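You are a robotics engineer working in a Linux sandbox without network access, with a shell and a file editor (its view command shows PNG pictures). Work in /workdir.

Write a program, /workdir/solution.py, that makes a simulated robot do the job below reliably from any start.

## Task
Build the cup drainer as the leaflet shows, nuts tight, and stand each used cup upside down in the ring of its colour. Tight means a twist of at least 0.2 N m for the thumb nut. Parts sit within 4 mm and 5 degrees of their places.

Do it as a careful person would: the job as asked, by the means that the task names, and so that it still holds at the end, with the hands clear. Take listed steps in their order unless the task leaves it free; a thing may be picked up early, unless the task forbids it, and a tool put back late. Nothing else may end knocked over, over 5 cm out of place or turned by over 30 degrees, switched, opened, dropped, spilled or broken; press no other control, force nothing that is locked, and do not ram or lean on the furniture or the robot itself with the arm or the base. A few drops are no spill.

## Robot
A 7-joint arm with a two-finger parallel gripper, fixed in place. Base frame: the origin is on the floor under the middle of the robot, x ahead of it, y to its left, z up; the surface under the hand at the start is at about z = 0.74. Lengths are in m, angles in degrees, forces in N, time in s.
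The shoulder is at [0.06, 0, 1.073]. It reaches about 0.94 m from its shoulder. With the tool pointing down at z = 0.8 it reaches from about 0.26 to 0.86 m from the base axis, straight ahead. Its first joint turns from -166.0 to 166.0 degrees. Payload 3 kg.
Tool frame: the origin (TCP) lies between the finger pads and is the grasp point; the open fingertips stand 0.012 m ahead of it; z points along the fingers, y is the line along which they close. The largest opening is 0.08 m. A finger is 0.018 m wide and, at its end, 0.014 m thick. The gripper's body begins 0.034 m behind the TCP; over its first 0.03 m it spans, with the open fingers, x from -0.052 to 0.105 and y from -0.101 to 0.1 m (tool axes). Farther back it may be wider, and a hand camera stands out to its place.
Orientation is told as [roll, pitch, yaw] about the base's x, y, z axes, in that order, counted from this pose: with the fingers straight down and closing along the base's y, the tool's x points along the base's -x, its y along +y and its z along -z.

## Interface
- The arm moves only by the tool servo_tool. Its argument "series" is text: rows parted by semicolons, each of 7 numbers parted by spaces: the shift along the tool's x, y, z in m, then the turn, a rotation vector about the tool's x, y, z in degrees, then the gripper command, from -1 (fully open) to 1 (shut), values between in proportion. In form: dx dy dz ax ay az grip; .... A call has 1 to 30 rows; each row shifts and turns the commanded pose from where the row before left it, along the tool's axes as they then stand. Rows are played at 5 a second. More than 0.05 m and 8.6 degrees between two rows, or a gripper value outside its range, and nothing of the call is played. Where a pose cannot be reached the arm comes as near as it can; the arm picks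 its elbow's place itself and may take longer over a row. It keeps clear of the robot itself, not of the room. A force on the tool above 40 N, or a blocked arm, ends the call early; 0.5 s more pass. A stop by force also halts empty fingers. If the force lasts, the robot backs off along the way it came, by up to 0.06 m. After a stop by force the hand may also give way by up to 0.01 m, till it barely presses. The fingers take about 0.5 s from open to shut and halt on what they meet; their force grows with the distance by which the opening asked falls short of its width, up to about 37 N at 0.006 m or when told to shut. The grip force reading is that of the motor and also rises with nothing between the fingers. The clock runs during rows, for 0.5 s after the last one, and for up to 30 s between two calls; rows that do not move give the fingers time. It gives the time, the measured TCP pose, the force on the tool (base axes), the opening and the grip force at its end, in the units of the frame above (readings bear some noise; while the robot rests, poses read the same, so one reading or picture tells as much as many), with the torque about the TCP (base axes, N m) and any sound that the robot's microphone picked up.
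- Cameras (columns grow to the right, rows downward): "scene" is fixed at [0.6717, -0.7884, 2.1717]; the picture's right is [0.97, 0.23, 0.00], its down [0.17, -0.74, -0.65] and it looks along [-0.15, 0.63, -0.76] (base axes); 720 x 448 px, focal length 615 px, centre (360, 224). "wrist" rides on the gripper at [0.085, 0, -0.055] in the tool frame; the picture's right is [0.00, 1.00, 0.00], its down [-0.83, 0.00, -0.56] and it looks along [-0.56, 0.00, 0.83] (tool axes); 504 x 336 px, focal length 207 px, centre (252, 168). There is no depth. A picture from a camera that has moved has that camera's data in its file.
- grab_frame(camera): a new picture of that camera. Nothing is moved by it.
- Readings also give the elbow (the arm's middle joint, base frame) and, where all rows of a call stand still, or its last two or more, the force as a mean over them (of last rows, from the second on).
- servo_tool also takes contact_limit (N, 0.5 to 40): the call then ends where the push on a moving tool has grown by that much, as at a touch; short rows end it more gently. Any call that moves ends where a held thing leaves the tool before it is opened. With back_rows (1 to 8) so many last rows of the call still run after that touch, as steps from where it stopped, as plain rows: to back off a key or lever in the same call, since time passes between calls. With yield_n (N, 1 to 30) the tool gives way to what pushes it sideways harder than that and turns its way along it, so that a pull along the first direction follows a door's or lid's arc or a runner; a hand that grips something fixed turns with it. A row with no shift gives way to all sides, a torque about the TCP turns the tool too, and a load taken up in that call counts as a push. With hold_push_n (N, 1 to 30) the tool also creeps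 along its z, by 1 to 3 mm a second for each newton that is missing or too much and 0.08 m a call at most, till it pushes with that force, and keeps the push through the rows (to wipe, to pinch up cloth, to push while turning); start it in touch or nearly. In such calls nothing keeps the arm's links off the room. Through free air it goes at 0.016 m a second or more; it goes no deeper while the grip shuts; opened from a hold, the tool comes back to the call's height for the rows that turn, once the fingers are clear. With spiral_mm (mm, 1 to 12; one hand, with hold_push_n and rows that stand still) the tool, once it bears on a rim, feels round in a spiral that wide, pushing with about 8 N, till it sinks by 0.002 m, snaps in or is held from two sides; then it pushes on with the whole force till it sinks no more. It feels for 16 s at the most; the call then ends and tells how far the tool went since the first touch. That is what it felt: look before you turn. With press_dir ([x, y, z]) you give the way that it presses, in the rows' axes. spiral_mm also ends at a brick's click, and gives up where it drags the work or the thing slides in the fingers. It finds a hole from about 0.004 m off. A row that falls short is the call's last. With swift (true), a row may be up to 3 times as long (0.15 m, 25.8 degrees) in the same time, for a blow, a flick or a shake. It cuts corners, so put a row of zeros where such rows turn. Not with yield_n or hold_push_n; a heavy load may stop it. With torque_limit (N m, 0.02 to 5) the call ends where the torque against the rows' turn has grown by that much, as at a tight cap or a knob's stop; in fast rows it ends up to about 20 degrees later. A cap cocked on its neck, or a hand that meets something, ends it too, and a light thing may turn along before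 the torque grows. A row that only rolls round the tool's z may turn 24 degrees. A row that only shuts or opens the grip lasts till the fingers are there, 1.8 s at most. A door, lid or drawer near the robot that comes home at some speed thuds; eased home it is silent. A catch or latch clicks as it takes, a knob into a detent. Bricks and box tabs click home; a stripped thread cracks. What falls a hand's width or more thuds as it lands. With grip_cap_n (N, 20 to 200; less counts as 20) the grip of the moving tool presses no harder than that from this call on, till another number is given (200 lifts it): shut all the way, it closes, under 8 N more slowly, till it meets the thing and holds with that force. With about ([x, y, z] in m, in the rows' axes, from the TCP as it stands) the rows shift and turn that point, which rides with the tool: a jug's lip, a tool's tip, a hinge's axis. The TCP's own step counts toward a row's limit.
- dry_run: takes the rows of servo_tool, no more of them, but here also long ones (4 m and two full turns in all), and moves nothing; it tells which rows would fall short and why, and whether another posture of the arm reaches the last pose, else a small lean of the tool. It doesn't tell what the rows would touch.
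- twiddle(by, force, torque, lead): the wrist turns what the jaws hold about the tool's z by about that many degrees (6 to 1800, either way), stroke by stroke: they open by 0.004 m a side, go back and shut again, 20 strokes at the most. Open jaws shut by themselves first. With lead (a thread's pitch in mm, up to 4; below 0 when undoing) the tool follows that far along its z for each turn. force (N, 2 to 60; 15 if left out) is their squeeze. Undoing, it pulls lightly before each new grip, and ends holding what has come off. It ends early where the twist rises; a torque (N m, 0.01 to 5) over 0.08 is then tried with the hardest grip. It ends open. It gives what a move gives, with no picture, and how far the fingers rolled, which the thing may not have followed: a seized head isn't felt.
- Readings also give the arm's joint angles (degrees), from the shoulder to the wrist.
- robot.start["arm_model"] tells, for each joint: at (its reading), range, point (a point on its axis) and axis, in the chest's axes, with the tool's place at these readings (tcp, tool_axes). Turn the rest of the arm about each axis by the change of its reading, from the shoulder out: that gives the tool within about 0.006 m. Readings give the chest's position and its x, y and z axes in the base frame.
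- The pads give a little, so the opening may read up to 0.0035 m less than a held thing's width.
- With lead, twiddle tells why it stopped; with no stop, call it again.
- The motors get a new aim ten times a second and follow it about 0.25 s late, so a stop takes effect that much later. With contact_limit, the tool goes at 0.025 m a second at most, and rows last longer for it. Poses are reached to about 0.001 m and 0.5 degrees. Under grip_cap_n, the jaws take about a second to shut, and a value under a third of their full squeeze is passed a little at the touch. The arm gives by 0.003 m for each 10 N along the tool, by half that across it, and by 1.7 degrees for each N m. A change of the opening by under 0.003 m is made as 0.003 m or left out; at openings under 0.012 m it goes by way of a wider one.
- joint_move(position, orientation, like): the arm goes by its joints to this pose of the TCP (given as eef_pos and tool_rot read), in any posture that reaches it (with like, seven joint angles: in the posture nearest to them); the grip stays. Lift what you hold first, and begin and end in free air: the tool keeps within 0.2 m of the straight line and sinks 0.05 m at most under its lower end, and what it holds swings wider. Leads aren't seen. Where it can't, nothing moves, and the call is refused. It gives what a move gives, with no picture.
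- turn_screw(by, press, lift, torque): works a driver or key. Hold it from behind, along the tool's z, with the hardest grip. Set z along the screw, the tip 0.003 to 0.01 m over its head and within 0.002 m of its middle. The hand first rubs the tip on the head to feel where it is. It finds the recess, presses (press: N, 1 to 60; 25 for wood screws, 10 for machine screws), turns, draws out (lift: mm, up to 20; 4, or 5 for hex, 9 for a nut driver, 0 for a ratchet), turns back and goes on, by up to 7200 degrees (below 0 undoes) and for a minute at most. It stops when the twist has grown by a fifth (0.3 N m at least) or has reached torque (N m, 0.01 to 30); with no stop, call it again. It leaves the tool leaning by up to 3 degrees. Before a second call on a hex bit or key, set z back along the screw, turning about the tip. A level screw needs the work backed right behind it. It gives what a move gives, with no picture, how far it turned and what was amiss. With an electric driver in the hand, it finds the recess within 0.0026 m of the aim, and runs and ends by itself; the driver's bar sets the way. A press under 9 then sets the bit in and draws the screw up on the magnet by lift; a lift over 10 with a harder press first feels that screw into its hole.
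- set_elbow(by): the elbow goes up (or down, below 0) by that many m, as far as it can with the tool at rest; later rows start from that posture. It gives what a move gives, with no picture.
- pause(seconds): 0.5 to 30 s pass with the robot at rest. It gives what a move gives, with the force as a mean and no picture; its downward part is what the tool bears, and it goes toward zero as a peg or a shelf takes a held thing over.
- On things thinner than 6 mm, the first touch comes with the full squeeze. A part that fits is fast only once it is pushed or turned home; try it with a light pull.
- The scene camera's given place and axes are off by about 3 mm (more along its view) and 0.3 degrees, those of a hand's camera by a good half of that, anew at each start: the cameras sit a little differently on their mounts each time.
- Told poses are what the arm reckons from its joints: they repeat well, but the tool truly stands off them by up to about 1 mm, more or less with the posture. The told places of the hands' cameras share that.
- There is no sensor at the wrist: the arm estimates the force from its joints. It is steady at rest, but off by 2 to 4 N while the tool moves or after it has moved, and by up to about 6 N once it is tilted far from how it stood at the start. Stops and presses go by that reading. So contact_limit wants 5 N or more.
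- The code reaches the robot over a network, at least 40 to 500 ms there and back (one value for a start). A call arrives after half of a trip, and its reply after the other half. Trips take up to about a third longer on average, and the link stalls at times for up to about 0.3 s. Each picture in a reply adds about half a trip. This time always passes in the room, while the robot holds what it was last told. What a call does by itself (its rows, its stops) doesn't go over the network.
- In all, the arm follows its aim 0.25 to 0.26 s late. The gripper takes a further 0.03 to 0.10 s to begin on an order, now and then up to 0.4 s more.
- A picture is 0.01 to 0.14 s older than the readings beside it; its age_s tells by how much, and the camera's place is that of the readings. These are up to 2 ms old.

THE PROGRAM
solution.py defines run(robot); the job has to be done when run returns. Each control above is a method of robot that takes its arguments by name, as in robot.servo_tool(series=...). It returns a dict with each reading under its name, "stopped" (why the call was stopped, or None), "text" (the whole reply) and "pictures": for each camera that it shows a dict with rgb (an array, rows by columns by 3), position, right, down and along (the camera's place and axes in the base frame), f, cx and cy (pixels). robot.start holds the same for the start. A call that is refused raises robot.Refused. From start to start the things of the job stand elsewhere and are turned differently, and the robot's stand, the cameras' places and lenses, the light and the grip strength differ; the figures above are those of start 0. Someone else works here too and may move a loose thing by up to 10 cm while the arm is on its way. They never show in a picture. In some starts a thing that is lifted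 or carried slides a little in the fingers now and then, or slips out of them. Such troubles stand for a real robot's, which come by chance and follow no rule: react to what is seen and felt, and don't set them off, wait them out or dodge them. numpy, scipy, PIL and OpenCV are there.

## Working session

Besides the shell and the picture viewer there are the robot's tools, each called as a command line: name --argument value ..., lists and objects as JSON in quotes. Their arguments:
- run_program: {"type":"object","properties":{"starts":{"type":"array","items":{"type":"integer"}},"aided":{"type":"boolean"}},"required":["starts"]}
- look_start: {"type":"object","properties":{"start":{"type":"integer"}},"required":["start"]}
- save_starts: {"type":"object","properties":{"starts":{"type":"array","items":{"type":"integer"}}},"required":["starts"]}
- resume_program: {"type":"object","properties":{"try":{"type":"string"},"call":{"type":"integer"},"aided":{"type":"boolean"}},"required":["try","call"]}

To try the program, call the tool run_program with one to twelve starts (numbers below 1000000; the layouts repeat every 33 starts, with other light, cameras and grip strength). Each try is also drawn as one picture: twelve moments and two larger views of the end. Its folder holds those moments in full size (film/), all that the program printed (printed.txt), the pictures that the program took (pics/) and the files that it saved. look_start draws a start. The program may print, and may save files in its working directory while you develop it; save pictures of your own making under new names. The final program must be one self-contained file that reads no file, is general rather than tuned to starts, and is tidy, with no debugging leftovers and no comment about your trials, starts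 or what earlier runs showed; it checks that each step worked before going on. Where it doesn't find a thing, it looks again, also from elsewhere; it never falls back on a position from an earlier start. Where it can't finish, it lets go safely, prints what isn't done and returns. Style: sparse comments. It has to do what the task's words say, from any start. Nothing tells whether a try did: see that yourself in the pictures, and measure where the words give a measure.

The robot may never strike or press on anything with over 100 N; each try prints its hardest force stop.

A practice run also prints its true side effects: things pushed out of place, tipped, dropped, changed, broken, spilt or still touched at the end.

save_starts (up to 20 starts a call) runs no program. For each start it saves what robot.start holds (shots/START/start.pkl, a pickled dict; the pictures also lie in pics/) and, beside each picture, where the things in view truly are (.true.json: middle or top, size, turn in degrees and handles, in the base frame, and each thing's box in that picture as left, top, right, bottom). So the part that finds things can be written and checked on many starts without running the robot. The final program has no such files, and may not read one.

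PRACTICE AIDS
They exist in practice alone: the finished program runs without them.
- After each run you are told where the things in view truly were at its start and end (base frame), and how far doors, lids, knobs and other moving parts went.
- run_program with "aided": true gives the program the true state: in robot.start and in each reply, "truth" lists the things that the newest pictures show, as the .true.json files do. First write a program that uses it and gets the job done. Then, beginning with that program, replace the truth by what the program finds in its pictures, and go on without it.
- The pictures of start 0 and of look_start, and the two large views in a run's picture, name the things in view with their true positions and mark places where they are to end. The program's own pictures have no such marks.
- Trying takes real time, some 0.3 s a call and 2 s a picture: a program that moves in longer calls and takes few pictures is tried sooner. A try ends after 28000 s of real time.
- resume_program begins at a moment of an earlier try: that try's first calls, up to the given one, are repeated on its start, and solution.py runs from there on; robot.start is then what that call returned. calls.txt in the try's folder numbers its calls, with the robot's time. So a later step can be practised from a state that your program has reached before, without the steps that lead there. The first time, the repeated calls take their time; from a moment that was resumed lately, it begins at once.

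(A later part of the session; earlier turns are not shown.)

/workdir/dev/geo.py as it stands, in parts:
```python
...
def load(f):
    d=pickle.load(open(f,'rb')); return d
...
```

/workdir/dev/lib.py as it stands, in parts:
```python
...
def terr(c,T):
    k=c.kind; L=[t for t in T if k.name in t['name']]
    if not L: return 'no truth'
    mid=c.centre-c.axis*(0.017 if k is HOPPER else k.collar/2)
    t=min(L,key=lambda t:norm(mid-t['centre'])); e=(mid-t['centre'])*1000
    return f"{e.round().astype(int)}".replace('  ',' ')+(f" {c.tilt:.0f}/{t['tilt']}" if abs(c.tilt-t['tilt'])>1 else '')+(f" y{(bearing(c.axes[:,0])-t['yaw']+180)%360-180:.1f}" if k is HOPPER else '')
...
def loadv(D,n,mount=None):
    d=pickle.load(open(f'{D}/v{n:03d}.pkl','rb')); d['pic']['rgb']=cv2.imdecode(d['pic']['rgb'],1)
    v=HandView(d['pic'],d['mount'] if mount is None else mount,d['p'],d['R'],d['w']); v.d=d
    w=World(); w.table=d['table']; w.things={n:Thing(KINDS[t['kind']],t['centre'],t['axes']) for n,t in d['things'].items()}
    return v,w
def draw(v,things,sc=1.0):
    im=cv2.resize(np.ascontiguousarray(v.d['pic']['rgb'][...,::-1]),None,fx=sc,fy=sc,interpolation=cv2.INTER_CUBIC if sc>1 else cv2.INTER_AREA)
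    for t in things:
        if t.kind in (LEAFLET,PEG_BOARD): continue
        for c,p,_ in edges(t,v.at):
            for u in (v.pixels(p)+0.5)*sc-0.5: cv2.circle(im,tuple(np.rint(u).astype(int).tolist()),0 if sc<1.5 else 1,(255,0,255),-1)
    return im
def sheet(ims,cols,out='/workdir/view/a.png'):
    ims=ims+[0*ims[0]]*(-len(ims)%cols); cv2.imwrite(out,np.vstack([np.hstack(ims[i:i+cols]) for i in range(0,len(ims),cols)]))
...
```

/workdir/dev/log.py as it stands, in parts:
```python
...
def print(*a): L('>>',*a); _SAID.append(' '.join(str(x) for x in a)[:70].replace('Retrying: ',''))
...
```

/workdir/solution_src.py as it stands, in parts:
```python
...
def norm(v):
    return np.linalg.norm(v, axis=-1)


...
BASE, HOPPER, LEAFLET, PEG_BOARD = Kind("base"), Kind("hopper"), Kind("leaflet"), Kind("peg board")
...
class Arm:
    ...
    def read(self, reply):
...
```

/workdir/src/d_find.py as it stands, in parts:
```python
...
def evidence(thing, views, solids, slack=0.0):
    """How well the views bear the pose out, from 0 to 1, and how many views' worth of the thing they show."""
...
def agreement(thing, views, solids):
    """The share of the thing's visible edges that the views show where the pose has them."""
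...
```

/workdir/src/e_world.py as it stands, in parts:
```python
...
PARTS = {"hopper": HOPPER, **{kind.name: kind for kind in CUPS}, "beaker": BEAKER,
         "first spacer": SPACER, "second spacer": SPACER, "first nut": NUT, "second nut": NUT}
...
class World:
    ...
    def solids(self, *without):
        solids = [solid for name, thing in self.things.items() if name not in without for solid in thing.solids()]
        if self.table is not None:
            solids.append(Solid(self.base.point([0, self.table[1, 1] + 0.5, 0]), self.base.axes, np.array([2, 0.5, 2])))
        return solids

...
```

```bash
cd /workdir; cat src/f_plan.py; cat dev/lib.py dev/log.py
```

```text
# ---------------------------------------------------------------- planning

BACK_OFF, HOVER = 0.055, 0.04
RESTAGING = 4.0
COLUMN = Solid(np.array([0.06, 0, 0.7]), np.eye(3), np.array([0.13, 0.13, 0.5]), 0.0)
FINGER = np.array([*((x, y, 0.009, 0.003) for x in (-0.006, 0.006) for y in (0.003, 0.011)),
                   (-0.003, 0.007, 0.001, 0.007), (0.003, 0.007, 0.001, 0.007),
                   (0, 0.01, -0.01, 0.01), (0, 0.012, -0.022, 0.0115), (0, 0.014, -0.032, 0.012)])
PALM = np.vstack([balls_at(patch([-0.011, 0, 0.011], np.linspace(-0.091, 0.091, 11), -0.044), 0.013),
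                  balls_at(patch([0], np.linspace(-0.077, 0.077, 7), -0.066), 0.03),
                  balls_at(patch([0], np.linspace(-0.07, 0.07, 5), -0.092), 0.038),
                  [(-0.041, 0, z, 0.019) for z in (-0.056, -0.08)],
                  [(0.092, 0, -0.066, 0.027), (0.07, 0, -0.085, 0.02), (0.045, 0, -0.1, 0.02)],
                  [(0, 0, z, 0.056) for z in (-0.13, -0.17, -0.21, -0.25)]])

# Rows of the offset along the wrist's axis, the share of the way to the elbow, and the radius.
FOREARM = np.array([(0, 0, 0.056), (0.045, 0, 0.052), (0.08, 0, 0.05), (0.08, 0.2, 0.048), (0.05, 0.4, 0.06),
                    (0, 0.45, 0.06), (0, 0.7, 0.075), (0, 1, 0.085)])


def hand_balls(width):
    finger = FINGER + [0, width / 2, 0, 0]
    return np.vstack([finger, finger * [1, -1, 1, 1], PALM])


def posed(balls, p, R):
    points = p[..., None, :] + balls[..., :3] @ np.swapaxes(R, -1, -2)
    return np.concatenate([points, np.broadcast_to(balls[..., 3:], (*points.shape[:-1], 1))], -1)


def headroom(balls):
    return (balls[..., 2] - balls[..., 3]).min(-1) - TABLE


def tool_pose(thing, hold, near):
    """The tool pose, nearest to the given axes, at which the held thing has this pose."""
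    R = thing.axes @ hold.axes.T if thing.kind is HOPPER else alignment(near @ hold.axis, thing.axis) @ near
    return thing.centre - R @ hold.centre, R


@dataclass
class Holds:
    """Poses of a thing in the tool's axes, with the opening that lets it go and a cost for each."""
    poses: Thing
    openings: np.ndarray
    costs: np.ndarray


def width_of(hold):
    """A round thing's diameter between the pads."""
    return 2 * hold.kind.radius(-dot(hold.centre, hold.axis))


def opening_for(hold):
    kind = hold.kind
    if kind is HOPPER:
        return 0.034 + 0 * hold.centre[..., 0]
    return np.minimum(0.08, 2 * kind.radius(0.012 - dot(hold.centre, hold.axis)) + 0.016)


@cache
def holds_of(kind):
    """The jaws close on the web between two of the hopper's rings, or across a round thing's axis."""
    if kind is HOPPER:
        side, yaw, lean = grid([-0.041, 0.041], [-90, 90], np.arange(-24, 25, 8))
        axes = tool(0, lean).transpose(0, 2, 1) @ turn(UP, yaw)
        poses = Thing(kind, -side[:, None] * axes[..., 0] - 0.001 * axes[..., 2], axes)
        return Holds(poses, opening_for(poses), np.abs(lean) / 12)
    rows = []
    for lean in range(-180, 180, 10):
        axes, upright = tool(0, lean).T, np.cos(np.radians(lean))
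        ends = [np.sign(upright)] if abs(upright) > 0.3 else [0]
        for end in [-1, 0, 1] if kind is SPACER and abs(upright) < 0.55 else ends:
            along = end * max(0, kind.height / 2 - 0.015) * axes[:, 2]
            clear = [short for short in (0, 0.005, 0.009) if gaps(PALM, Thing(kind, short * UP - along, axes).solids()).min() > 0]
            rows += [(short * UP - along, axes, (short / 0.007) ** 2) for short in clear[:3 if kind.foot < 0.02 else 1]]
    centres, axes, costs = map(np.array, zip(*rows))
    poses = Thing(kind, centres, axes)
    return Holds(poses, opening_for(poses), costs)


@dataclass
class Goal:
    """Where a thing is let go, in the axes of another; rise is the height at which it clears rod or ring."""
    pose: Thing
    on: str = "base"
    rise: float = 0.0
    drop: float = 0.0

    def over(self, bearer):
        return self.pose.carried_by(bearer.centre, bearer.axes)


def standing(kind, x, z, axis=UP):
    return Thing(kind, np.array([x, 0, z]), axes_about(axis))


RODS = (-ROD_X, ROD_X)
STEPS = [
    {"beaker": Goal(standing(BEAKER, 0, BEAKER.height / 2), rise=0.006)},
    {name: Goal(standing(SPACER, x, 0.085), rise=0.0855, drop=0.0475) for name, x in zip(("first spacer", "second spacer"), RODS)},
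    {"hopper": Goal(standing(HOPPER, 0, PLATE_ON_SPACERS - BASE_TOP), rise=0.058)},
    {name: Goal(standing(NUT, x, 0.0165), "hopper", rise=0.009) for name, x in zip(("first nut", "second nut"), RODS)},
    {kind.name: Goal(standing(kind, RING_X[kind.colour], kind.height / 2, -UP), "hopper", rise=0.008) for kind in CUPS},
]


def finished(base):
    """The poses of the parts in the finished drainer."""
    things = {"base": base}
    for step in STEPS:
        things.update({name: goal.over(things[goal.on]).shifted(-goal.drop * UP) for name, goal in step.items()})
    return {name: things[name] for name in PARTS}


@dataclass
class Access:
    """For each place and each hold, the best tool pose and posture, and their cost."""
    cost: np.ndarray
    p: np.ndarray
    R: np.ndarray
    q: np.ndarray

    def __getitem__(self, index):
        return Access(self.cost[index], self.p[index], self.R[index], self.q[index])


class Planner:
    """Chooses holds, resting places and paths that keep hand and arm clear of everything."""

    def __init__(self, chain, world):
        self.chain, self.world = chain, world
        self.variety = 0.0
        self.random = np.random.default_rng(0)

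    def arm_balls(self, q):
        _, _, points, axes = self.chain.forward(q)
        elbow, wrist, (aside, share, radius) = points[:, 3:4], points[:, 4:5], FOREARM.T[..., None]
        return balls_at(wrist + aside * axes[:, 5:6] + share * (elbow - wrist), radius)

    def room(self, q, balls, solids):
        """The least distance of the arm, and of the balls that ride on the tool, from anything."""
        riding = posed(balls, *self.chain.forward(q)[:2])
        everything = np.concatenate([riding, self.arm_balls(q)], 1)
        return np.min([gaps(everything, solids).min(1), headroom(everything), gaps(riding, [COLUMN]).min(1)], 0)

    def access(self, places, holds, solids, rise=0.0):
        """The empty hand comes and goes along its fingers; the laden one goes straight up and down."""
        shape = len(places.centre), len(holds.costs)
        spins = [0] if places.kind is HOPPER else np.arange(0, 360, 10 if shape[0] == 1 else 20)
        place, hold, spin = grid(range(shape[0]), range(shape[1]), spins)
        R = places.axes[place] @ turn(UP, spin) @ holds.poses.axes[hold].transpose(0, 2, 1)
        p = places.centre[place] - np.einsum("nij,nj->ni", R, holds.poses.centre[hold])
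        tilt, roll = angle(R[..., 2], -UP), np.abs(angle(R[..., 1], UP) - 90)
        keep = np.flatnonzero((tilt < 70) & (roll < (32 if shape[0] == 1 else 5)))
        hands, gap = np.array([hand_balls(width) for width in holds.openings]), np.ones(len(p))
        stations = [(back, 0) for back in np.linspace(0, BACK_OFF, 4)] + [(BACK_OFF, HOVER)]
        for back, up in stations + [(0, up) for up in np.arange(0.025, rise + 0.04, 0.025)]:
            balls = posed(hands[hold[keep]], p[keep] - back * R[keep, :, 2] + up * UP, R[keep])
            gap[keep] = np.minimum(gap[keep], gaps(balls, solids + [COLUMN], 0.025).min(1))
            keep = keep[(gap[keep] > 0.001) & (headroom(balls) > 0.0019)]
        cost = np.full(len(p), np.inf)
        q = np.zeros((len(p), 7))
        if len(keep):
            q[keep], reached = self.chain.solve(p[keep], R[keep])
            strain = self.chain.strain(q[keep])
            for offset in (HOVER * UP - BACK_OFF * R[keep, :, 2], (rise + 0.04) * UP):
                raised, also = self.chain.solve(p[keep] + offset, R[keep], q[keep])
                reached, strain = reached & also, np.maximum(strain, self.chain.strain(raised))
            arm = self.arm_balls(q[keep])
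            arm_gap = np.minimum(gaps(arm, solids).min(1), headroom(arm))
            total = strain + (tilt[keep] / (12 if rise else 40)) ** 2 + (tilt[keep] / 55) ** 8 + (roll[keep] / 15) ** 2
            total += 5 * np.exp(-gap[keep] / 0.005) + 5 * np.exp(-np.maximum(arm_gap, 0) / 0.01)
            total += self.variety * self.random.random(len(keep)) ** 0.3
            cost[keep] = np.where(reached & (arm_gap > 0.002), total, np.inf)
        best = cost.reshape(*shape, -1).argmin(2) + len(spins) * np.arange(shape[0] * shape[1]).reshape(shape)
        return Access(cost, p, R, q)[best]

    def effort(self, thing, solids, rise=0.0):
        """The cost of the best hold on a thing in this pose."""
        holds = holds_of(thing.kind)
        return min(99, (self.access(thing[None], holds, solids, rise).cost + holds.costs).min())

    def resting_places(self, kind, solids):
        """Stable poses in the roomiest spots of the table, and a cost for each."""
        world = self.world
        spots = world.base.point(patch(np.arange(-0.3, 0.63, 0.02), np.arange(-0.2, 0.3, 0.02), TABLE - BASE_TOP))
        room = np.minimum(gaps(balls_at(spots + 0.02 * UP, 0), solids, 0.13), world.inside(spots) + 0.01)
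        on_mailer = (norm(spots[:, None] - world.mailer) < 0.03).any(1)
        costs = 20 * (0.13 - room) + 1.2 * on_mailer + (np.abs(norm(spots[:, :2]) - 0.6) / 0.2) ** 4
        if kind is HOPPER:
            axes = turn(UP, np.arange(0, 360, 15.0))
        else:
            lying = np.sqrt(1 - kind.lying_rise ** 2) * heading(np.arange(0, 360, 20.0)) + kind.lying_rise * UP
            axes = axes_about(np.vstack([UP, -UP] + ([] if kind is SPACER else [lying])))
        heights = PLATE_ON_TABLE - TABLE + 0 * axes[:, 2, 2] if kind is HOPPER else kind.depth(axes[:, 2, 2])
        rows = []
        for _ in range(9):
            spot = np.argmin(costs)
            for turned, height in zip(axes, heights):
                balls = Thing(kind, spots[spot] + height * UP, turned).balls()
                edge_margin = 0.035 if abs(turned[2, 2]) > 0.9 else 0.06
                if gaps(balls, solids).min() > 0.015 and world.inside(balls[:, :3]).min() > edge_margin:
                    rows.append((spots[spot] + height * UP, turned, costs[spot]))
            costs[norm(spots - spots[spot]) < 0.07] = 1e3
        if not rows:
            raise Trouble("there is no room on the table")
        centres, axes, costs = map(np.array, zip(*rows))
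        return Thing(kind, centres, axes), costs

    def destination(self, name, goal, holds, before, regrip=False):
        """The best of the holds, given their costs so far, and where to go with it: to the goal,
        or to a resting place from which another hold leads on. With no goal, any resting place does."""
        solids, usual = self.world.solids(name), holds_of(PARTS[name])

        def cost_at_goal(some):
            return self.access(goal.over(self.world.things[goal.on])[None], some, solids, goal.rise).cost[0]

        direct = before + (cost_at_goal(holds) if goal and not regrip else np.inf)
        if direct.min() < before.min() + RESTAGING + 1:
            return np.argmin(direct), goal
        later = solids + [solid for other, thing in finished(self.world.base).items() if other != name for solid in thing.solids()]
        places, place_costs = self.resting_places(PARTS[name], later)
        there = self.access(places, usual, later).cost
        onward = place_costs + RESTAGING + (there + usual.costs).min(1)
        if goal:
            final, onward = cost_at_goal(usual), np.full(len(place_costs), np.inf)
            for _ in range(3):
                by_hold = np.minimum(final, (there + onward[:, None]).min(0))
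                onward = place_costs + RESTAGING + (there + usual.costs + by_hold).min(1)
        staged = before + (there if holds is usual else self.access(places, holds, solids).cost) + onward[:, None]
        if min(direct.min(), staged.min()) == np.inf:
            raise Trouble(f"there is no way to put the {name} down")
        if direct.min() <= staged.min():
            return np.argmin(direct), goal
        place, hold = np.unravel_index(np.argmin(staged), staged.shape)
        return hold, Goal(places[place].seen_from(self.world.base.centre, self.world.base.axes))

    def ways_out(self, p, R, q, balls, solids, must=False):
        """Straight lines from a pose into free air, the roomiest at least if one must: their costs, ends and postures."""
        up, out = grid([0.03, 0.06, 0.1, 0.15, 0.21, 0.28], [0, -0.6, 0.6])
        ends = p + np.vstack([0 * UP, up[:, None] * (UP + out[:, None] * unit(p * [1, 1, 0]))])
        postures, reached = self.chain.solve(ends, np.tile(R, (len(ends), 1, 1)), np.tile(q, (len(ends), 1)))
        room = np.array([self.room(np.linspace(q, end, 16), balls, solids) for end in postures])
        good = reached & (room[:, -1] > 0.02)
        good &= room.min(1) > min(room[0, 0], 0.008, room[good].min(1).max(initial=-1) if must else 1) - 0.002
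        return [(1.5 * norm(end - p) - 0.5 * (end - p)[2], end, posture) for end, posture in zip(ends[good], postures[good])]

    def path(self, start, end, balls, solids, laden):
        """The end of a line out from the start, the postures to swing through, and the start of a line in."""
        outs, ins = self.ways_out(*start, balls, solids, must=True), self.ways_out(*end, balls, solids)
        options = [(a[0] + b[0] + bend / 60, a, b, bend) for a in outs for b in ins for bend in (0, 8, 16, 28)]
        best = np.inf, None
        for cost, (_, out, first), (_, into, last), bend in sorted(options, key=lambda option: option[0]):
            if cost > best[0]:
                break
            n = int(np.radians(np.abs(last - first)) @ [0.7, 0.7, 0.4, 0.5, 0.25, 0.25, 0.15] / 0.025) + 6
            share = np.linspace(0, 1, n)[:, None]
            postures = first + share * (last - first) - bend * (1 - np.abs(2 * share - 1)) * np.eye(7)[1]
            if self.room(postures, balls, solids).min() > 0.018:
                if laden:
                    cost += 3 * max(0, 0.03 - self.world.inside(self.chain.forward(postures)[0]).min())
                best = min(best, (cost, (out, postures, into, bend)), key=lambda option: option[0])
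        if best[1] is None:
            raise Trouble("there is no free path")
        return best[1]

    def viewpoint(self, point, yaw, distance, balls, solids):
        """A tool pose and posture from which the hand camera sees the point, if possible looking along the yaw."""
        turned, tilt, farther = grid([0, -15, 15, -30, 30, -60, 60, -90, 90, 135, -135, 180], [-20, -5, 10, 25], [0, 0.05, 0.1])
        R = tool(yaw + turned, tilt)
        eyes = point - (distance + farther)[:, None] * (R @ CAMERA_LOOK)
        p = eyes - R @ CAMERA_AT
        q, reached = self.chain.solve(p, R)
        cost = self.chain.strain(q) + np.abs(turned) / 30 + (tilt + 20) / 20 + 20 * farther
        cost += self.variety * self.random.random(len(cost))
        cost += [4 * hidden(point, eye, solids) for eye in eyes]
        cost[~reached | (self.room(q, balls, solids) < 0.025)] = np.inf
        best = np.argmin(cost)
        if cost[best] == np.inf:
            raise Trouble("there is no place to look from")
        return p[best], R[best], q[best]
import pickle,time,sys,json,glob,os
MODS=[f for f in ('a_head','a2_things','b_arm','c_view','d_find','e_world','f_plan','g_job') if os.path.exists(f'/workdir/src/{f}.py')]
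exec(compile(''.join(open(f'/workdir/src/{f}.py').read() for f in MODS),'/workdir/solution_src.py','exec'))
open('/workdir/solution_src.py','w').write(''.join(open(f'/workdir/src/{f}.py').read() for f in MODS))
np.set_printoptions(precision=4,suppress=True,linewidth=200)
def loadrun(D):
    ms,mw=np.zeros(6),np.zeros(6); sc=pickle.load(open(D+'/scene.pkl','rb')); V=[View(sc['pic'],ms)]; T=list(sc['truth'])
    for f in sorted(glob.glob(D+'/v*.pkl')):
        d=pickle.load(open(f,'rb')); V.append(HandView(d['pic'],mw,d['p'],d['R'],0.08)); T+=d['truth']
    T=list({(t['name'],tuple(t['centre'])):t for t in T}.values())
    return V,T,ms,mw
RUNS=['/workdir/runs/014_start0']+[d for d in sorted(glob.glob('/workdir/runs/015_start*')) if '14' not in d[-2:]]
def terr(c,T):
    k=c.kind; L=[t for t in T if k.name in t['name']]
    if not L: return 'no truth'
    mid=c.centre-c.axis*(0.017 if k is HOPPER else k.collar/2)
    t=min(L,key=lambda t:norm(mid-t['centre'])); e=(mid-t['centre'])*1000
    return f"{e.round().astype(int)}".replace('  ',' ')+(f" {c.tilt:.0f}/{t['tilt']}" if abs(c.tilt-t['tilt'])>1 else '')+(f" y{(bearing(c.axes[:,0])-t['yaw']+180)%360-180:.1f}" if k is HOPPER else '')
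KINDS={k.name:k for k in [BASE,HOPPER,LEAFLET,PEG_BOARD,BEAKER,SPACER,NUT]+CUPS}
def loadv(D,n,mount=None):
    d=pickle.load(open(f'{D}/v{n:03d}.pkl','rb')); d['pic']['rgb']=cv2.imdecode(d['pic']['rgb'],1)
    v=HandView(d['pic'],d['mount'] if mount is None else mount,d['p'],d['R'],d['w']); v.d=d
    w=World(); w.table=d['table']; w.things={n:Thing(KINDS[t['kind']],t['centre'],t['axes']) for n,t in d['things'].items()}
    return v,w
def draw(v,things,sc=1.0):
    im=cv2.resize(np.ascontiguousarray(v.d['pic']['rgb'][...,::-1]),None,fx=sc,fy=sc,interpolation=cv2.INTER_CUBIC if sc>1 else cv2.INTER_AREA)
    for t in things:
        if t.kind in (LEAFLET,PEG_BOARD): continue
        for c,p,_ in edges(t,v.at):
            for u in (v.pixels(p)+0.5)*sc-0.5: cv2.circle(im,tuple(np.rint(u).astype(int).tolist()),0 if sc<1.5 else 1,(255,0,255),-1)
    return im
def sheet(ims,cols,out='/workdir/view/a.png'):
    ims=ims+[0*ims[0]]*(-len(ims)%cols); cv2.imwrite(out,np.vstack([np.hstack(ims[i:i+cols]) for i in range(0,len(ims),cols)]))
def layout(s):
    d=pickle.load(open('/workdir/dev/worlds.pkl','rb'))[s]; w=World(); w.table=d['table']; w.mailer=d['mailer']
    w.things={n:Thing(KINDS[t['kind']],t['centre'],t['axes']) for n,t in d['things'].items()}
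    return w,Chain(pickle.load(open(f'/workdir/shots/{s}/start.pkl','rb')))


# ================= development logging =================
import pickle, time, traceback, zlib
np.set_printoptions(precision=4,suppress=True,linewidth=200)
_LOG=[]; _T0=time.process_time(); _N=[0]; _CALLS=[0]; _TR=[[]]
def L(*a): _LOG.append(' '.join(str(x) for x in a))
def _terr(c,T=None):
    T=_TR[0] if T is None else T
    k=c.kind; Ls=[t for t in T if k.name in t['name']]
    if not Ls: return '-'
    mid=c.centre-c.axis*(0.017 if k is HOPPER else k.collar/2)
    t=min(Ls,key=lambda t:norm(mid-t['centre'])); e=(mid-t['centre'])*1000
    return '('+' '.join(f'{v:.1f}' for v in e)+')'+(f" {c.tilt:.0f}/{t['tilt']}" if c.tilt>1 or t['tilt'] else '')+(f" y{(bearing(c.axes[:,0])-t['yaw']+180)%360-180:.1f}" if k is HOPPER else '')
def _d(t): return {'kind':t.kind.name,'centre':t.centre,'axes':t.axes}
class _Robot:
    def __init__(s,r): s.r=r; s.start=r.start; s.Refused=r.Refused; s.t=0
    def __getattr__(s,n):
        def f(**k):
            try: d=getattr(s.r,n)(**k)
            except s.r.Refused as e: L('  REFUSED',n,str(e)[:150]); raise
            _CALLS[0]+=1; s.t=d.get('time_s',s.t)
            if n=='grab_frame': _TR[0]=d.get('truth') or []; s.pic=d['pictures'][k['camera']]
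            if d.get('stopped') and 'changed by as much' not in d['stopped']: L('  STOP',n,d['stopped'][:150])
            if n=='twiddle': L('  twiddle',d['fingers rolled'],d['strokes'],d['eef_pos'],d['tool_rot'],d['ft_torque'])
            if 'spiral_mm' in k: L('  spiral',d['time_s'],d['eef_pos'])
            if n!='grab_frame':
                for l in d['text'].split('\n'):
                    if l and not l.startswith(('time_s','eef_pos','tool_rot','contact_force','ft_torque','grip_width','gripper_force','joint angles','elbow','chest','mean force','fingers rolled','strokes','stopped','joints allow')): L('  TEXT',n,l[:200])
            return d
        return f
def _wrap(cls,name,pre=None,post=None):
    old=getattr(cls,name)
    def new(s,*a,**k):
        if pre: pre(s,*a,**k)
        r=old(s,*a,**k)
        if post: post(s,r,*a,**k)
        return r
    setattr(cls,name,new)
def _look(s,v):
    import sys
    a=s.arm; _N[0]+=1; v.n=_N[0]; pic=dict(s.robot.pic); pic['rgb']=cv2.imencode('.png',np.asarray(pic['rgb']))[1]
    pickle.dump({'pic':pic,'p':a.p,'R':a.R,'q':a.q,'w':a.width,'truth':_TR[0],'things':{n:_d(t) for n,t in s.world.things.items()},'table':s.world.table,'held':s.held,'mount':s.mount.copy(),'by':sys._getframe(2).f_code.co_name,'call':_CALLS[0]},open(f'v{_N[0]:03d}.pkl','wb'))
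_wrap(Job,'look',post=_look)
def _hd(s): return f'[c{_CALLS[0]} v{_N[0]} t{s.robot.t:.0f} cpu{time.process_time()-_T0:.0f}]'
def _ev(s,n,V): return '%.2f/%.1f'%s.world.evidence(n,V)+' a%.2f'%agreement(s.world.things[n],V,s.world.solids(n))
_wrap(Job,'find',post=lambda s,r,n,V,near=None,least=0: L(' find',n,r,_ev(s,n,V) if r else '',_terr(s.world.things[n],sum([getattr(v,'T',[]) for v in V],[])) if r else ''))
_wrap(Job,'look',post=lambda s,v: setattr(v,'T',_TR[0]))
_wrap(Job,'search',pre=lambda s,n: L(_hd(s),'SEARCH',n))
_wrap(Job,'fetch',pre=lambda s,n,g: L(_hd(s),'FETCH',n,'' if g else 'BLOCKER'))
_wrap(Job,'tighten',pre=lambda s,n,g: L(_hd(s),'tighten',n),post=lambda s,r,n,g: L(' tightened',s.world.things[n].centre,_terr(s.world.things[n])))
def _pose(R): return f'yaw{bearing(-R[:,0]):.0f} tilt{angle(R[:,2],-UP)*np.sign(-R[2,0]):.0f} roll{angle(R[:,1],UP)-90:.0f}'
def _hs(h): return f'{(h.centre*1e3).round(1)} lean{np.degrees(np.arctan2(-h.axis[0],-h.axis[2])):.1f} side{np.degrees(h.axis[1]):.1f}'
_wrap(Job,'take',pre=lambda s,n,h,a,l: L(_hd(s),'take',_hs(h),_pose(a.R),f'cost{a.cost:.1f} q',a.q.round().astype(int)))
_wrap(Job,'watch',post=lambda s,r,n: L('  watch',f'v{_N[0]}',_ev(s,n,s.views[n][-1:]),_terr(s.world.things[n]),'ALONE' if len(s.views[n])==1 else ''))
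_wrap(World,'fit_in_hand',pre=lambda s,n,v,R: setattr(s,'hv',v))
_wrap(Job,'watch_hold',post=lambda s,v: L('  hold',f'v{_N[0]}',_ev(s,s.held,[s.world.hv]),_hs(s.hold),'w',s.arm.width,s.arm.squeeze,_terr(s.world.things[s.held])))
_wrap(Job,'put',pre=lambda s,g: L(_hd(s),'put',g.on,g.pose.centre.round(3),f'tilt{g.pose.tilt:.0f}'))
_wrap(World,'sighted',post=lambda s,r,n,v: L('  sighted',n,((r.centre-s.things[n].centre)*1e3).round(1),f'{bearing(r.axes[:,0])-bearing(s.things[n].axes[:,0]):.2f}'))
_wrap(Job,'lower',post=lambda s,r,p,g: L('  lower',r,((s.arm.p-p)*1e3).round(1),_pose(s.arm.R)))
_wrap(Arm,'jaws',post=lambda s,r,w: L('  jaws',f'{w*1e3:.1f}',s.width,s.squeeze) if s.squeeze>1.5 and w>0.03 else 0)
_wrap(Job,'set_down',pre=lambda s: L(_hd(s),'SET DOWN'))
_wrap(Job,'let_go',pre=lambda s,pl: setattr(s,'lg',s.held),post=lambda s,r,pl: L('  left',f'v{_N[0]}',_ev(s,s.lg,s.views[s.lg][-1:]),'off',((s.world.things[s.lg].centre-pl.centre)*1e3).round(1),_terr(s.world.things[s.lg])))
_wrap(Job,'look_round',post=lambda s,r,p,y: setattr(s,'lr',r))
_wrap(Job,'inspect',pre=lambda s: L(_hd(s),'inspect'),post=lambda s,r: L(' inspected',*[f'{n[:3]} {_ev(s,n,s.lr)}{_terr(s.world.things[n])};' for n in s.placed]))
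_print=print
def print(*a): L('>>',*a); _SAID.append(' '.join(str(x) for x in a)[:70].replace('Retrying: ',''))
_SAID=[]
_run=run
def run(robot):
    r=_Robot(robot); P=robot.start['pictures']
    pickle.dump({'pic':dict(P['scene']),'truth':robot.start.get('truth')},open('scene.pkl','wb'))
    try: _run(r)
    except Exception: L(traceback.format_exc()); _print(traceback.format_exc()[-600:])
    L('end',r.t,'cpu',time.process_time()-_T0)
    open('log.txt','w').write('\n'.join(_LOG)+'\n'); _print(' | '.join(f'{x} x{_SAID.count(x)}' for x in dict.fromkeys(_SAID))[-400:])
```

```bash
cd /workdir; cat > dev/t21.py <<'E'
exec(open('/workdir/dev/lib.py').read())
D='runs/022_start6'
ims=[]
for n in (25,26):
    v,w=loadv(D,n)
    for name in ('first nut','second nut'):
        print(n,name,w.things[name].centre,w.evidence(name,[v],slack=0.003),terr(w.things[name],v.d['truth']))
    print('hopper',terr(w.things['hopper'],v.d['truth']),v.at)
    ims.append(draw(v,[w.things[k] for k in ('first nut','second nut','hopper')],1.5))
sheet(ims,2)
E
python dev/t21.py; grep -n -m12 -B3 "not where" runs/022_start6/log.txt | head -40
```

```text
25 first nut [0.7757 0.5185 0.7491] (np.float64(0.0), np.float64(0.0)) [0 1 0]
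25 second nut [0.3173 0.5974 0.7491] (np.float64(0.922708616745325), np.float64(0.9999999999999998)) [-1 0 0]
hopper [ 37 -47 -1] y0.5 [0.2735 0.5233 0.9047]
26 first nut [0.7757 0.5185 0.7491] (np.float64(0.0), np.float64(0.0)) [0 1 0]
26 second nut [0.3172 0.5975 0.749 ] (np.float64(0.0), np.float64(0.8136595384656656)) [-1 0 0]
hopper [ 37 -47 -1] y0.5 [0.273  0.5236 0.8102]
46-  watch v25 0.81/1.0 a0.64 (-0.8 0.5 -0.0) 
47-[c125 v26 t208 cpu56] SEARCH second nut
48- find second nut True 0.84/3.0 a0.84 (-1.3 0.1 1.7)
49:>> Retrying: not where it was: second nut
--
52-  watch v30 0.80/1.0 a0.66 (-1.2 0.2 0.2) 
53-[c146 v31 t239 cpu62] SEARCH second nut
54- find second nut True 0.81/3.0 a0.82 (-0.9 0.4 -1.5)
55:>> Retrying: not where it was: second nut
--
58-  watch v35 0.79/1.0 a0.67 (-1.3 0.3 -0.2) 
59-[c167 v36 t271 cpu68] SEARCH second nut
60- find second nut True 0.83/3.0 a0.80 (-0.9 0.4 -1.4)
61:>> Retrying: not where it was: second nut
--
64-  watch v40 0.81/1.0 a0.63 (-1.2 0.3 0.1) 
65-[c188 v41 t302 cpu74] SEARCH second nut
66- find second nut True 0.84/3.0 a0.82 (-1.0 0.5 -1.1)
67:>> Retrying: not where it was: second nut
--
70-  watch v45 0.78/1.0 a0.56 (-1.2 0.4 -0.1) 
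71-[c209 v46 t333 cpu80] SEARCH second nut
72- find second nut True 0.84/3.0 a0.83 (-1.1 0.5 -1.4)
73:>> Retrying: not where it was: second nut
--
76-  watch v50 0.81/1.0 a0.60 (-1.1 0.4 -0.3) 
77-[c230 v51 t364 cpu85] SEARCH second nut
78- find second nut True 0.84/3.0 a0.87 (-1.0 0.7 -0.6)
79:>> Retrying: not where it was: second nut
--
82-  watch v55 0.83/1.0 a0.61 (-1.1 0.5 0.1) 
83-[c251 v56 t397 cpu91] SEARCH second nut
84- find second nut True 0.82/3.0 a0.87 (-0.6 0.3 -0.4)
85:>> Retrying: not where it was: second nut
--
88-  watch v60 0.83/1.0 a0.56 (-1.0 0.3 0.6) 
89-[c272 v61 t429 cpu97] SEARCH second nut
90- find second nut True 0.82/3.0 a0.81 (-1.0 0.5 -1.5)
91:>> Retrying: not where it was: second nut
--
```

View /workdir/view/a.png

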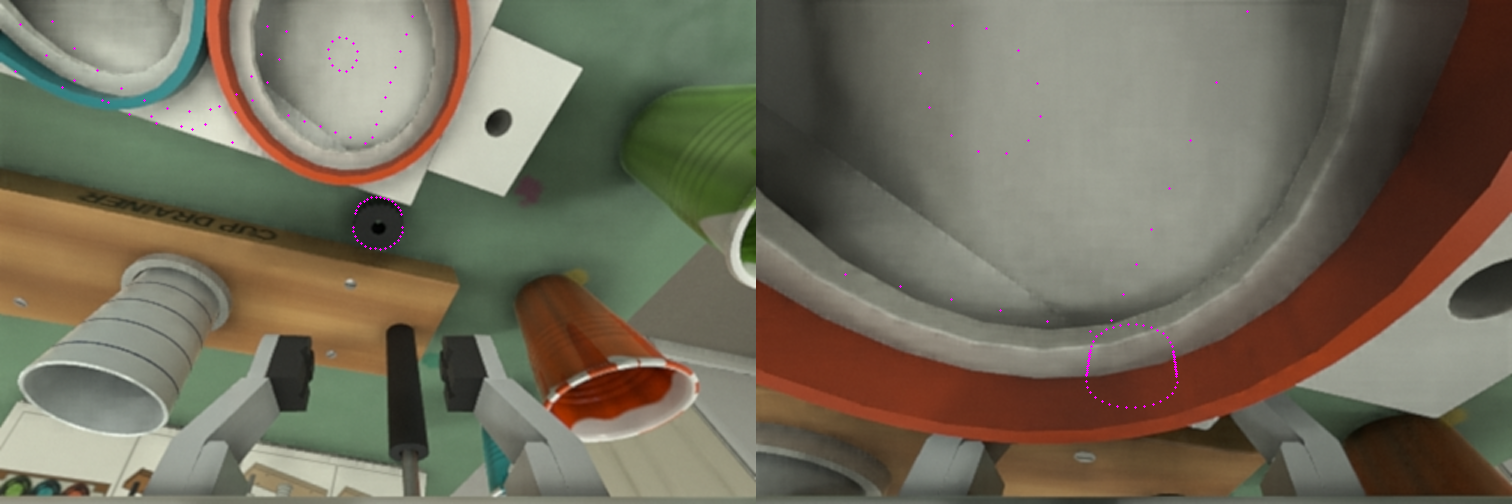

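```bash
cd /workdir; cat > dev/t22.py <<'E'
exec(open('/workdir/dev/lib.py').read())
for D in sorted(glob.glob('runs/02[0-9]_start*')):
    last={}
    out=[]
    for f in sorted(glob.glob(D+'/v*.pkl')):
        d=pickle.load(open(f,'rb'))
        for t in d['truth']:
            k=t['name']
            if 'spacer' in k or 'nut' in k: continue
            c=np.array(t['centre'])
            if k in last and norm(c-last[k][0])>0.01 and abs(c[2]-last[k][0][2])<0.002 and c[2]<0.8 and k not in str(d['held']) and not last[k][2]: out.append(f"{k} v{last[k][1]}-{f[-7:-4]} {((c-last[k][0])*1e3).round()[:2]} tcpdist {norm(c-d['p']):.2f}")
            last[k]=(c,f[-7:-4],str(d['held']) in k)
    print(D,out[:4])
E
python dev/t22.py; sed -n 1,46p runs/022_start6/log.txt | cut -c1-150 | grep -v "hold v\|sighted"
```

```text
runs/020_start0 ['used orange cup v006-007 [ 45. -46.] tcpdist 0.07']
runs/020_start13 []
runs/020_start2 []
runs/020_start20 []
runs/020_start29 []
runs/020_start9 []
runs/021_start1 []
runs/021_start2 []
runs/021_start3 []
runs/021_start6 []
runs/021_start7 []
runs/021_start8 []
runs/022_start1 []
runs/022_start2 ['drain hopper v025-026 [ 33. -65.] tcpdist 0.23']
runs/022_start3 []
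runs/022_start6 ['drain hopper v024-025 [-37.  47.] tcpdist 0.16']
runs/022_start8 []
 find hopper True 0.73/5.4 a0.80 (0.1 0.4 -0.6) y0.5
 find orange cup True 0.73/3.8 a0.53 (-0.5 0.6 1.3)
 find teal cup True 0.84/3.3 a0.69 (-1.1 0.5 1.4)
 find green cup True 0.82/3.5 a0.61 (0.2 0.5 1.2)
 find beaker True 0.90/4.3 a0.74 (-0.1 0.7 1.2)
 find first spacer True 0.86/4.5 a0.89 (-1.0 0.9 0.4)
 find second spacer True 0.79/4.5 a0.85 (-0.4 0.8 0.2)
 find first nut True 0.91/5.0 a0.93 (-0.3 1.5 0.1)
 find second nut True 0.80/5.0 a0.78 (-0.7 0.4 0.1)
[c18 v5 t22 cpu33] FETCH beaker 
[c18 v5 t22 cpu34] take [ 3.5  0.  19.7] lean10.0 side0.0 yaw30 tilt10 roll0 cost0.4 q [32 64  0 61  0 45  3]
  watch v6 0.95/1.0 a0.95 (0.0 0.9 0.9) 
  watch v7 0.85/1.0 a0.77 (0.2 1.0 0.1) 
[c31 v8 t68 cpu34] put base [0.    0.    0.035] tilt0
  lower True [ 0.4  0.6 -0.4] yaw-175 tilt10 roll-0
  left v10 0.61/0.8 a0.58 off [0.  0.7 0. ] (-1.6 0.1 -0.5)
[c45 v10 t86 cpu35] inspect
 inspected bea 0.83/1.6 a0.66(-1.3 0.4 -0.4);
[c54 v12 t100 cpu41] FETCH second spacer 
[c54 v12 t100 cpu42] take [ 0.   0.  27.5] lean-0.0 side0.0 yaw4 tilt0 roll0 cost0.4 q [54 56  0 72  0 52 50]
  watch v13 0.68/0.9 a0.87 (-0.3 0.7 0.2) 
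  watch v14 0.55/0.5 a0.78 (-0.2 0.6 0.0) 
[c68 v15 t123 cpu43] put base [0.142 0.    0.085] tilt0
  lower True [-0.6  0.5 -0.1] yaw125 tilt1 roll-0
  left v17 0.52/0.9 a0.90 off [ 0.2  0.3 -0. ] (-0.6 1.9 0.4)
[c82 v17 t143 cpu46] FETCH first spacer 
[c82 v17 t143 cpu48] take [ 0.   0.  27.5] lean-0.0 side0.0 yaw54 tilt0 roll0 cost0.5 q [62 66  0 53  0 61  8]
  watch v18 0.87/1.0 a0.92 (-0.9 1.0 0.5) 
  watch v19 0.76/1.0 a0.90 (-0.9 1.0 0.4) 
[c96 v20 t164 cpu48] put base [-0.142  0.     0.085] tilt0
  lower True [ 0.5  0.3 -0.1] yaw45 tilt1 roll-0
  left v22 0.52/0.9 a0.91 off [ 0.3  0.1 -0. ] (-0.5 1.2 0.2)
[c109 v22 t181 cpu49] inspect
 inspected bea 0.85/1.6 a0.70(-0.9 0.6 -0.4); sec 0.30/1.3 a0.83(0.2 1.1 0.4); fir 0.37/1.3 a0.80(-0.8 1.6 0.2);
[c116 v24 t190 cpu52] FETCH second nut BLOCKER
[c116 v24 t190 cpu55] take [0. 0. 5.] lean-0.0 side0.0 yaw60 tilt0 roll-0 cost2.2 q [ 67  45   0 101   0  33   7]
  watch v25 0.81/1.0 a0.64 (-0.8 0.5 -0.0) 
```

```bash
cd /workdir; cat > dev/t23.py <<'E'
exec(open('/workdir/dev/lib.py').read())
rows=[]
for D in sorted(glob.glob('runs/02[0-9]_start*')):
    allT={}
    for f in sorted(glob.glob(D+'/v*.pkl'))[:110]:
        n=int(f[-7:-4]); d=pickle.load(open(f,'rb'))
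        if d['by']!='watch' and d['by']!='new': continue
        v,w=loadv(D,n)
        for name in PARTS:
            if name not in w.things or name==d['held']: continue
            t=w.things[name]
            if norm(t.centre-d['p'])>0.3: continue
            fit,shown=w.evidence(name,[v],slack=0.003)
            if shown<0.08: continue
            k=t.kind; L=[x for x in d['truth'] if k.name in x['name']]
            if not L: continue
            mid=t.centre-t.axis*(0.017 if k is HOPPER else k.collar/2)
            e=min(norm(mid-x['centre']) for x in L)
            rows.append((D[5:],n,name,round(shown,2),round(fit,2),round(agreement(t,[v],w.solids(name)),2),round(e*1e3),round(norm(t.centre-d['p']),2)))
pickle.dump(rows,open('/tmp/rows.pkl','wb'))
print(len(rows))
for r in rows:
    if r[4]<0.3 and r[5]<0.4 or r[6]>15: print(*r)
E
time python dev/t23.py | awk 'NR<70'
```

```text
2270
020_start0 7 orange cup 0.84 0.18 0.09 65 0.03
020_start0 8 orange cup 1.0 0.0 0.03 65 0.2
020_start0 9 orange cup 1.0 0.09 0.03 65 0.2
020_start0 10 orange cup 1.0 0.0 0.07 65 0.2
020_start0 14 orange cup 0.8 0.17 0.05 30 0.05
020_start0 16 orange cup 0.81 0.25 0.04 30 0.06
020_start0 18 orange cup 0.8 0.32 0.04 32 0.06
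020_start0 20 orange cup 0.67 0.24 0.04 30 0.06
020_start0 22 orange cup 0.64 0.26 0.03 29 0.05
020_start0 24 orange cup 0.64 0.22 0.05 30 0.06
020_start0 28 teal cup 0.67 0.35 0.18 28 0.06
020_start0 30 teal cup 0.67 0.42 0.19 28 0.05
020_start0 32 teal cup 0.67 0.01 0.14 29 0.05
020_start0 34 teal cup 0.67 0.06 0.17 29 0.06
020_start0 36 teal cup 0.67 0.07 0.14 30 0.06
020_start0 38 orange cup 0.16 0.2 0.11 2 0.24
020_start0 38 teal cup 0.67 0.0 0.09 31 0.05
020_start0 42 teal cup 0.15 0.0 0.03 2 0.14
020_start0 42 green cup 0.67 0.38 0.16 31 0.06
020_start0 44 teal cup 0.15 0.0 0.03 2 0.13
020_start0 44 green cup 0.67 0.47 0.14 29 0.06
020_start0 46 teal cup 0.15 0.0 0.04 2 0.13
020_start0 46 green cup 0.67 0.42 0.13 30 0.06
020_start0 48 teal cup 0.15 0.0 0.02 2 0.13
020_start0 48 green cup 0.67 0.44 0.11 30 0.05
020_start0 50 teal cup 0.15 0.0 0.04 2 0.13
020_start0 50 green cup 0.67 0.41 0.12 30 0.05
020_start0 52 teal cup 0.16 0.0 0.04 2 0.13
020_start0 52 green cup 0.67 0.31 0.12 32 0.06
020_start13 6 second nut 0.4 0.25 0.08 7 0.26
020_start13 8 green cup 0.09 0.0 0.37 1 0.15
020_start13 9 orange cup 0.81 0.17 0.02 29 0.05
020_start13 10 green cup 0.09 0.0 0.32 1 0.15
020_start13 11 orange cup 0.8 0.26 0.02 28 0.05
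020_start13 12 green cup 0.12 0.0 0.21 1 0.15
020_start13 13 orange cup 0.82 0.26 0.01 27 0.06
020_start13 14 green cup 0.15 0.01 0.32 1 0.15
020_start13 15 orange cup 0.79 0.19 0.02 26 0.05
020_start13 17 orange cup 0.78 0.46 0.02 25 0.05
020_start13 18 green cup 0.15 0.04 0.28 1 0.15
020_start13 19 orange cup 0.65 0.19 0.02 24 0.06
020_start13 23 teal cup 0.67 0.11 0.09 29 0.05
020_start13 23 first nut 0.21 0.0 0.03 1 0.15
020_start13 23 second nut 0.4 0.0 0.05 7 0.15
020_start13 25 teal cup 0.67 0.15 0.09 29 0.05
020_start13 25 first nut 0.21 0.0 0.01 1 0.16
020_start13 25 second nut 0.4 0.0 0.05 7 0.15
020_start13 27 teal cup 0.67 0.08 0.09 29 0.05
020_start13 27 first nut 0.2 0.0 0.01 1 0.15
020_start13 27 second nut 0.4 0.0 0.05 7 0.15
020_start13 29 teal cup 0.67 0.18 0.1 29 0.05
020_start13 29 first nut 0.2 0.0 0.01 1 0.15
020_start13 29 second nut 0.4 0.0 0.04 7 0.15
020_start13 31 teal cup 0.67 0.05 0.09 29 0.05
020_start13 31 first nut 0.2 0.0 0.02 1 0.15
020_start13 31 second nut 0.4 0.0 0.03 7 0.15
020_start13 33 teal cup 0.67 0.03 0.11 29 0.05
020_start13 33 first nut 0.2 0.0 0.02 1 0.15
020_start13 33 second nut 0.4 0.0 0.02 7 0.15
020_start13 34 orange cup 0.35 0.0 0.01 28 0.16
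020_start13 37 orange cup 0.09 0.0 0.09 28 0.15
020_start13 37 green cup 0.67 0.35 0.09 30 0.05
020_start13 39 orange cup 0.09 0.0 0.07 28 0.15
020_start13 39 green cup 0.67 0.47 0.12 30 0.05
020_start13 41 orange cup 0.09 0.0 0.13 28 0.15
020_start13 41 green cup 0.67 0.41 0.06 31 0.05
020_start13 43 green cup 0.67 0.47 0.21 31 0.06
020_start13 45 green cup 0.67 0.47 0.15 31 0.05
real	0m43.852s
user	0m43.214s
sys	0m0.822s
```

```bash
cd /workdir; cat > /tmp/a.py <<'E'
import pickle
rows=pickle.load(open('/tmp/rows.pkl','rb'))
rows=[r for r in rows if not r[0].startswith('020')]
print(len(rows))
import collections
for lo,hi in ((0.08,0.2),(0.2,0.3),(0.3,0.45),(0.45,0.6),(0.6,2)):
    g=[r for r in rows if lo<=r[3]<hi and r[6]<8]
    fa=[r for r in g if r[4]<0.3 and r[5]<0.4]
    print(lo,hi,len(g),len(fa),collections.Counter(r[2] for r in fa), [ (r[0][2:],r[1],r[4],r[5]) for r in fa if r[4]<0.1 and r[5]<0.15][:6])
for r in [r for r in rows if r[6]>15][:14]: print(*r)
E
python /tmp/a.py
```

```text
1599
0.08 0.2 66 8 Counter({'beaker': 2, 'first spacer': 2, 'second spacer': 1, 'first nut': 1, 'teal cup': 1, 'hopper': 1}) [('2_start3', 50, np.float64(0.0), np.float64(0.0)), ('2_start3', 86, np.float64(0.01), np.float64(0.05))]
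0.2 0.3 65 2 Counter({'beaker': 1, 'second nut': 1}) []
0.3 0.45 118 1 Counter({'hopper': 1}) [('2_start3', 87, np.float64(0.04), np.float64(0.06))]
0.45 0.6 97 0 Counter() []
0.6 2 1176 22 Counter({'second nut': 16, 'first spacer': 6}) [('2_start6', 26, np.float64(0.0), np.float64(0.02)), ('2_start6', 31, np.float64(0.0), np.float64(0.04)), ('2_start6', 36, np.float64(0.0), np.float64(0.05)), ('2_start6', 41, np.float64(0.0), np.float64(0.06)), ('2_start6', 46, np.float64(0.0), np.float64(0.05)), ('2_start6', 51, np.float64(0.0), np.float64(0.06))]
021_start1 6 first spacer 0.86 0.0 0.02 626 0.23
021_start1 14 first spacer 0.86 0.0 0.02 626 0.23
022_start1 28 hopper 1.0 0.2 0.14 30 0.17
022_start1 29 hopper 1.0 0.25 0.17 30 0.17
022_start1 30 hopper 1.0 0.27 0.23 30 0.17
022_start2 26 hopper 1.0 0.18 0.09 73 0.2
022_start2 27 hopper 1.0 0.17 0.1 73 0.2
022_start2 28 hopper 1.0 0.18 0.1 73 0.2
022_start3 29 hopper 0.8 0.1 0.18 92 0.12
022_start3 30 hopper 0.81 0.04 0.18 92 0.12
022_start3 31 hopper 0.99 0.18 0.16 92 0.14
022_start6 25 hopper 0.19 0.33 0.16 60 0.21
022_start6 27 hopper 0.96 0.2 0.13 60 0.27
022_start6 28 hopper 0.52 0.24 0.16 60 0.28
```

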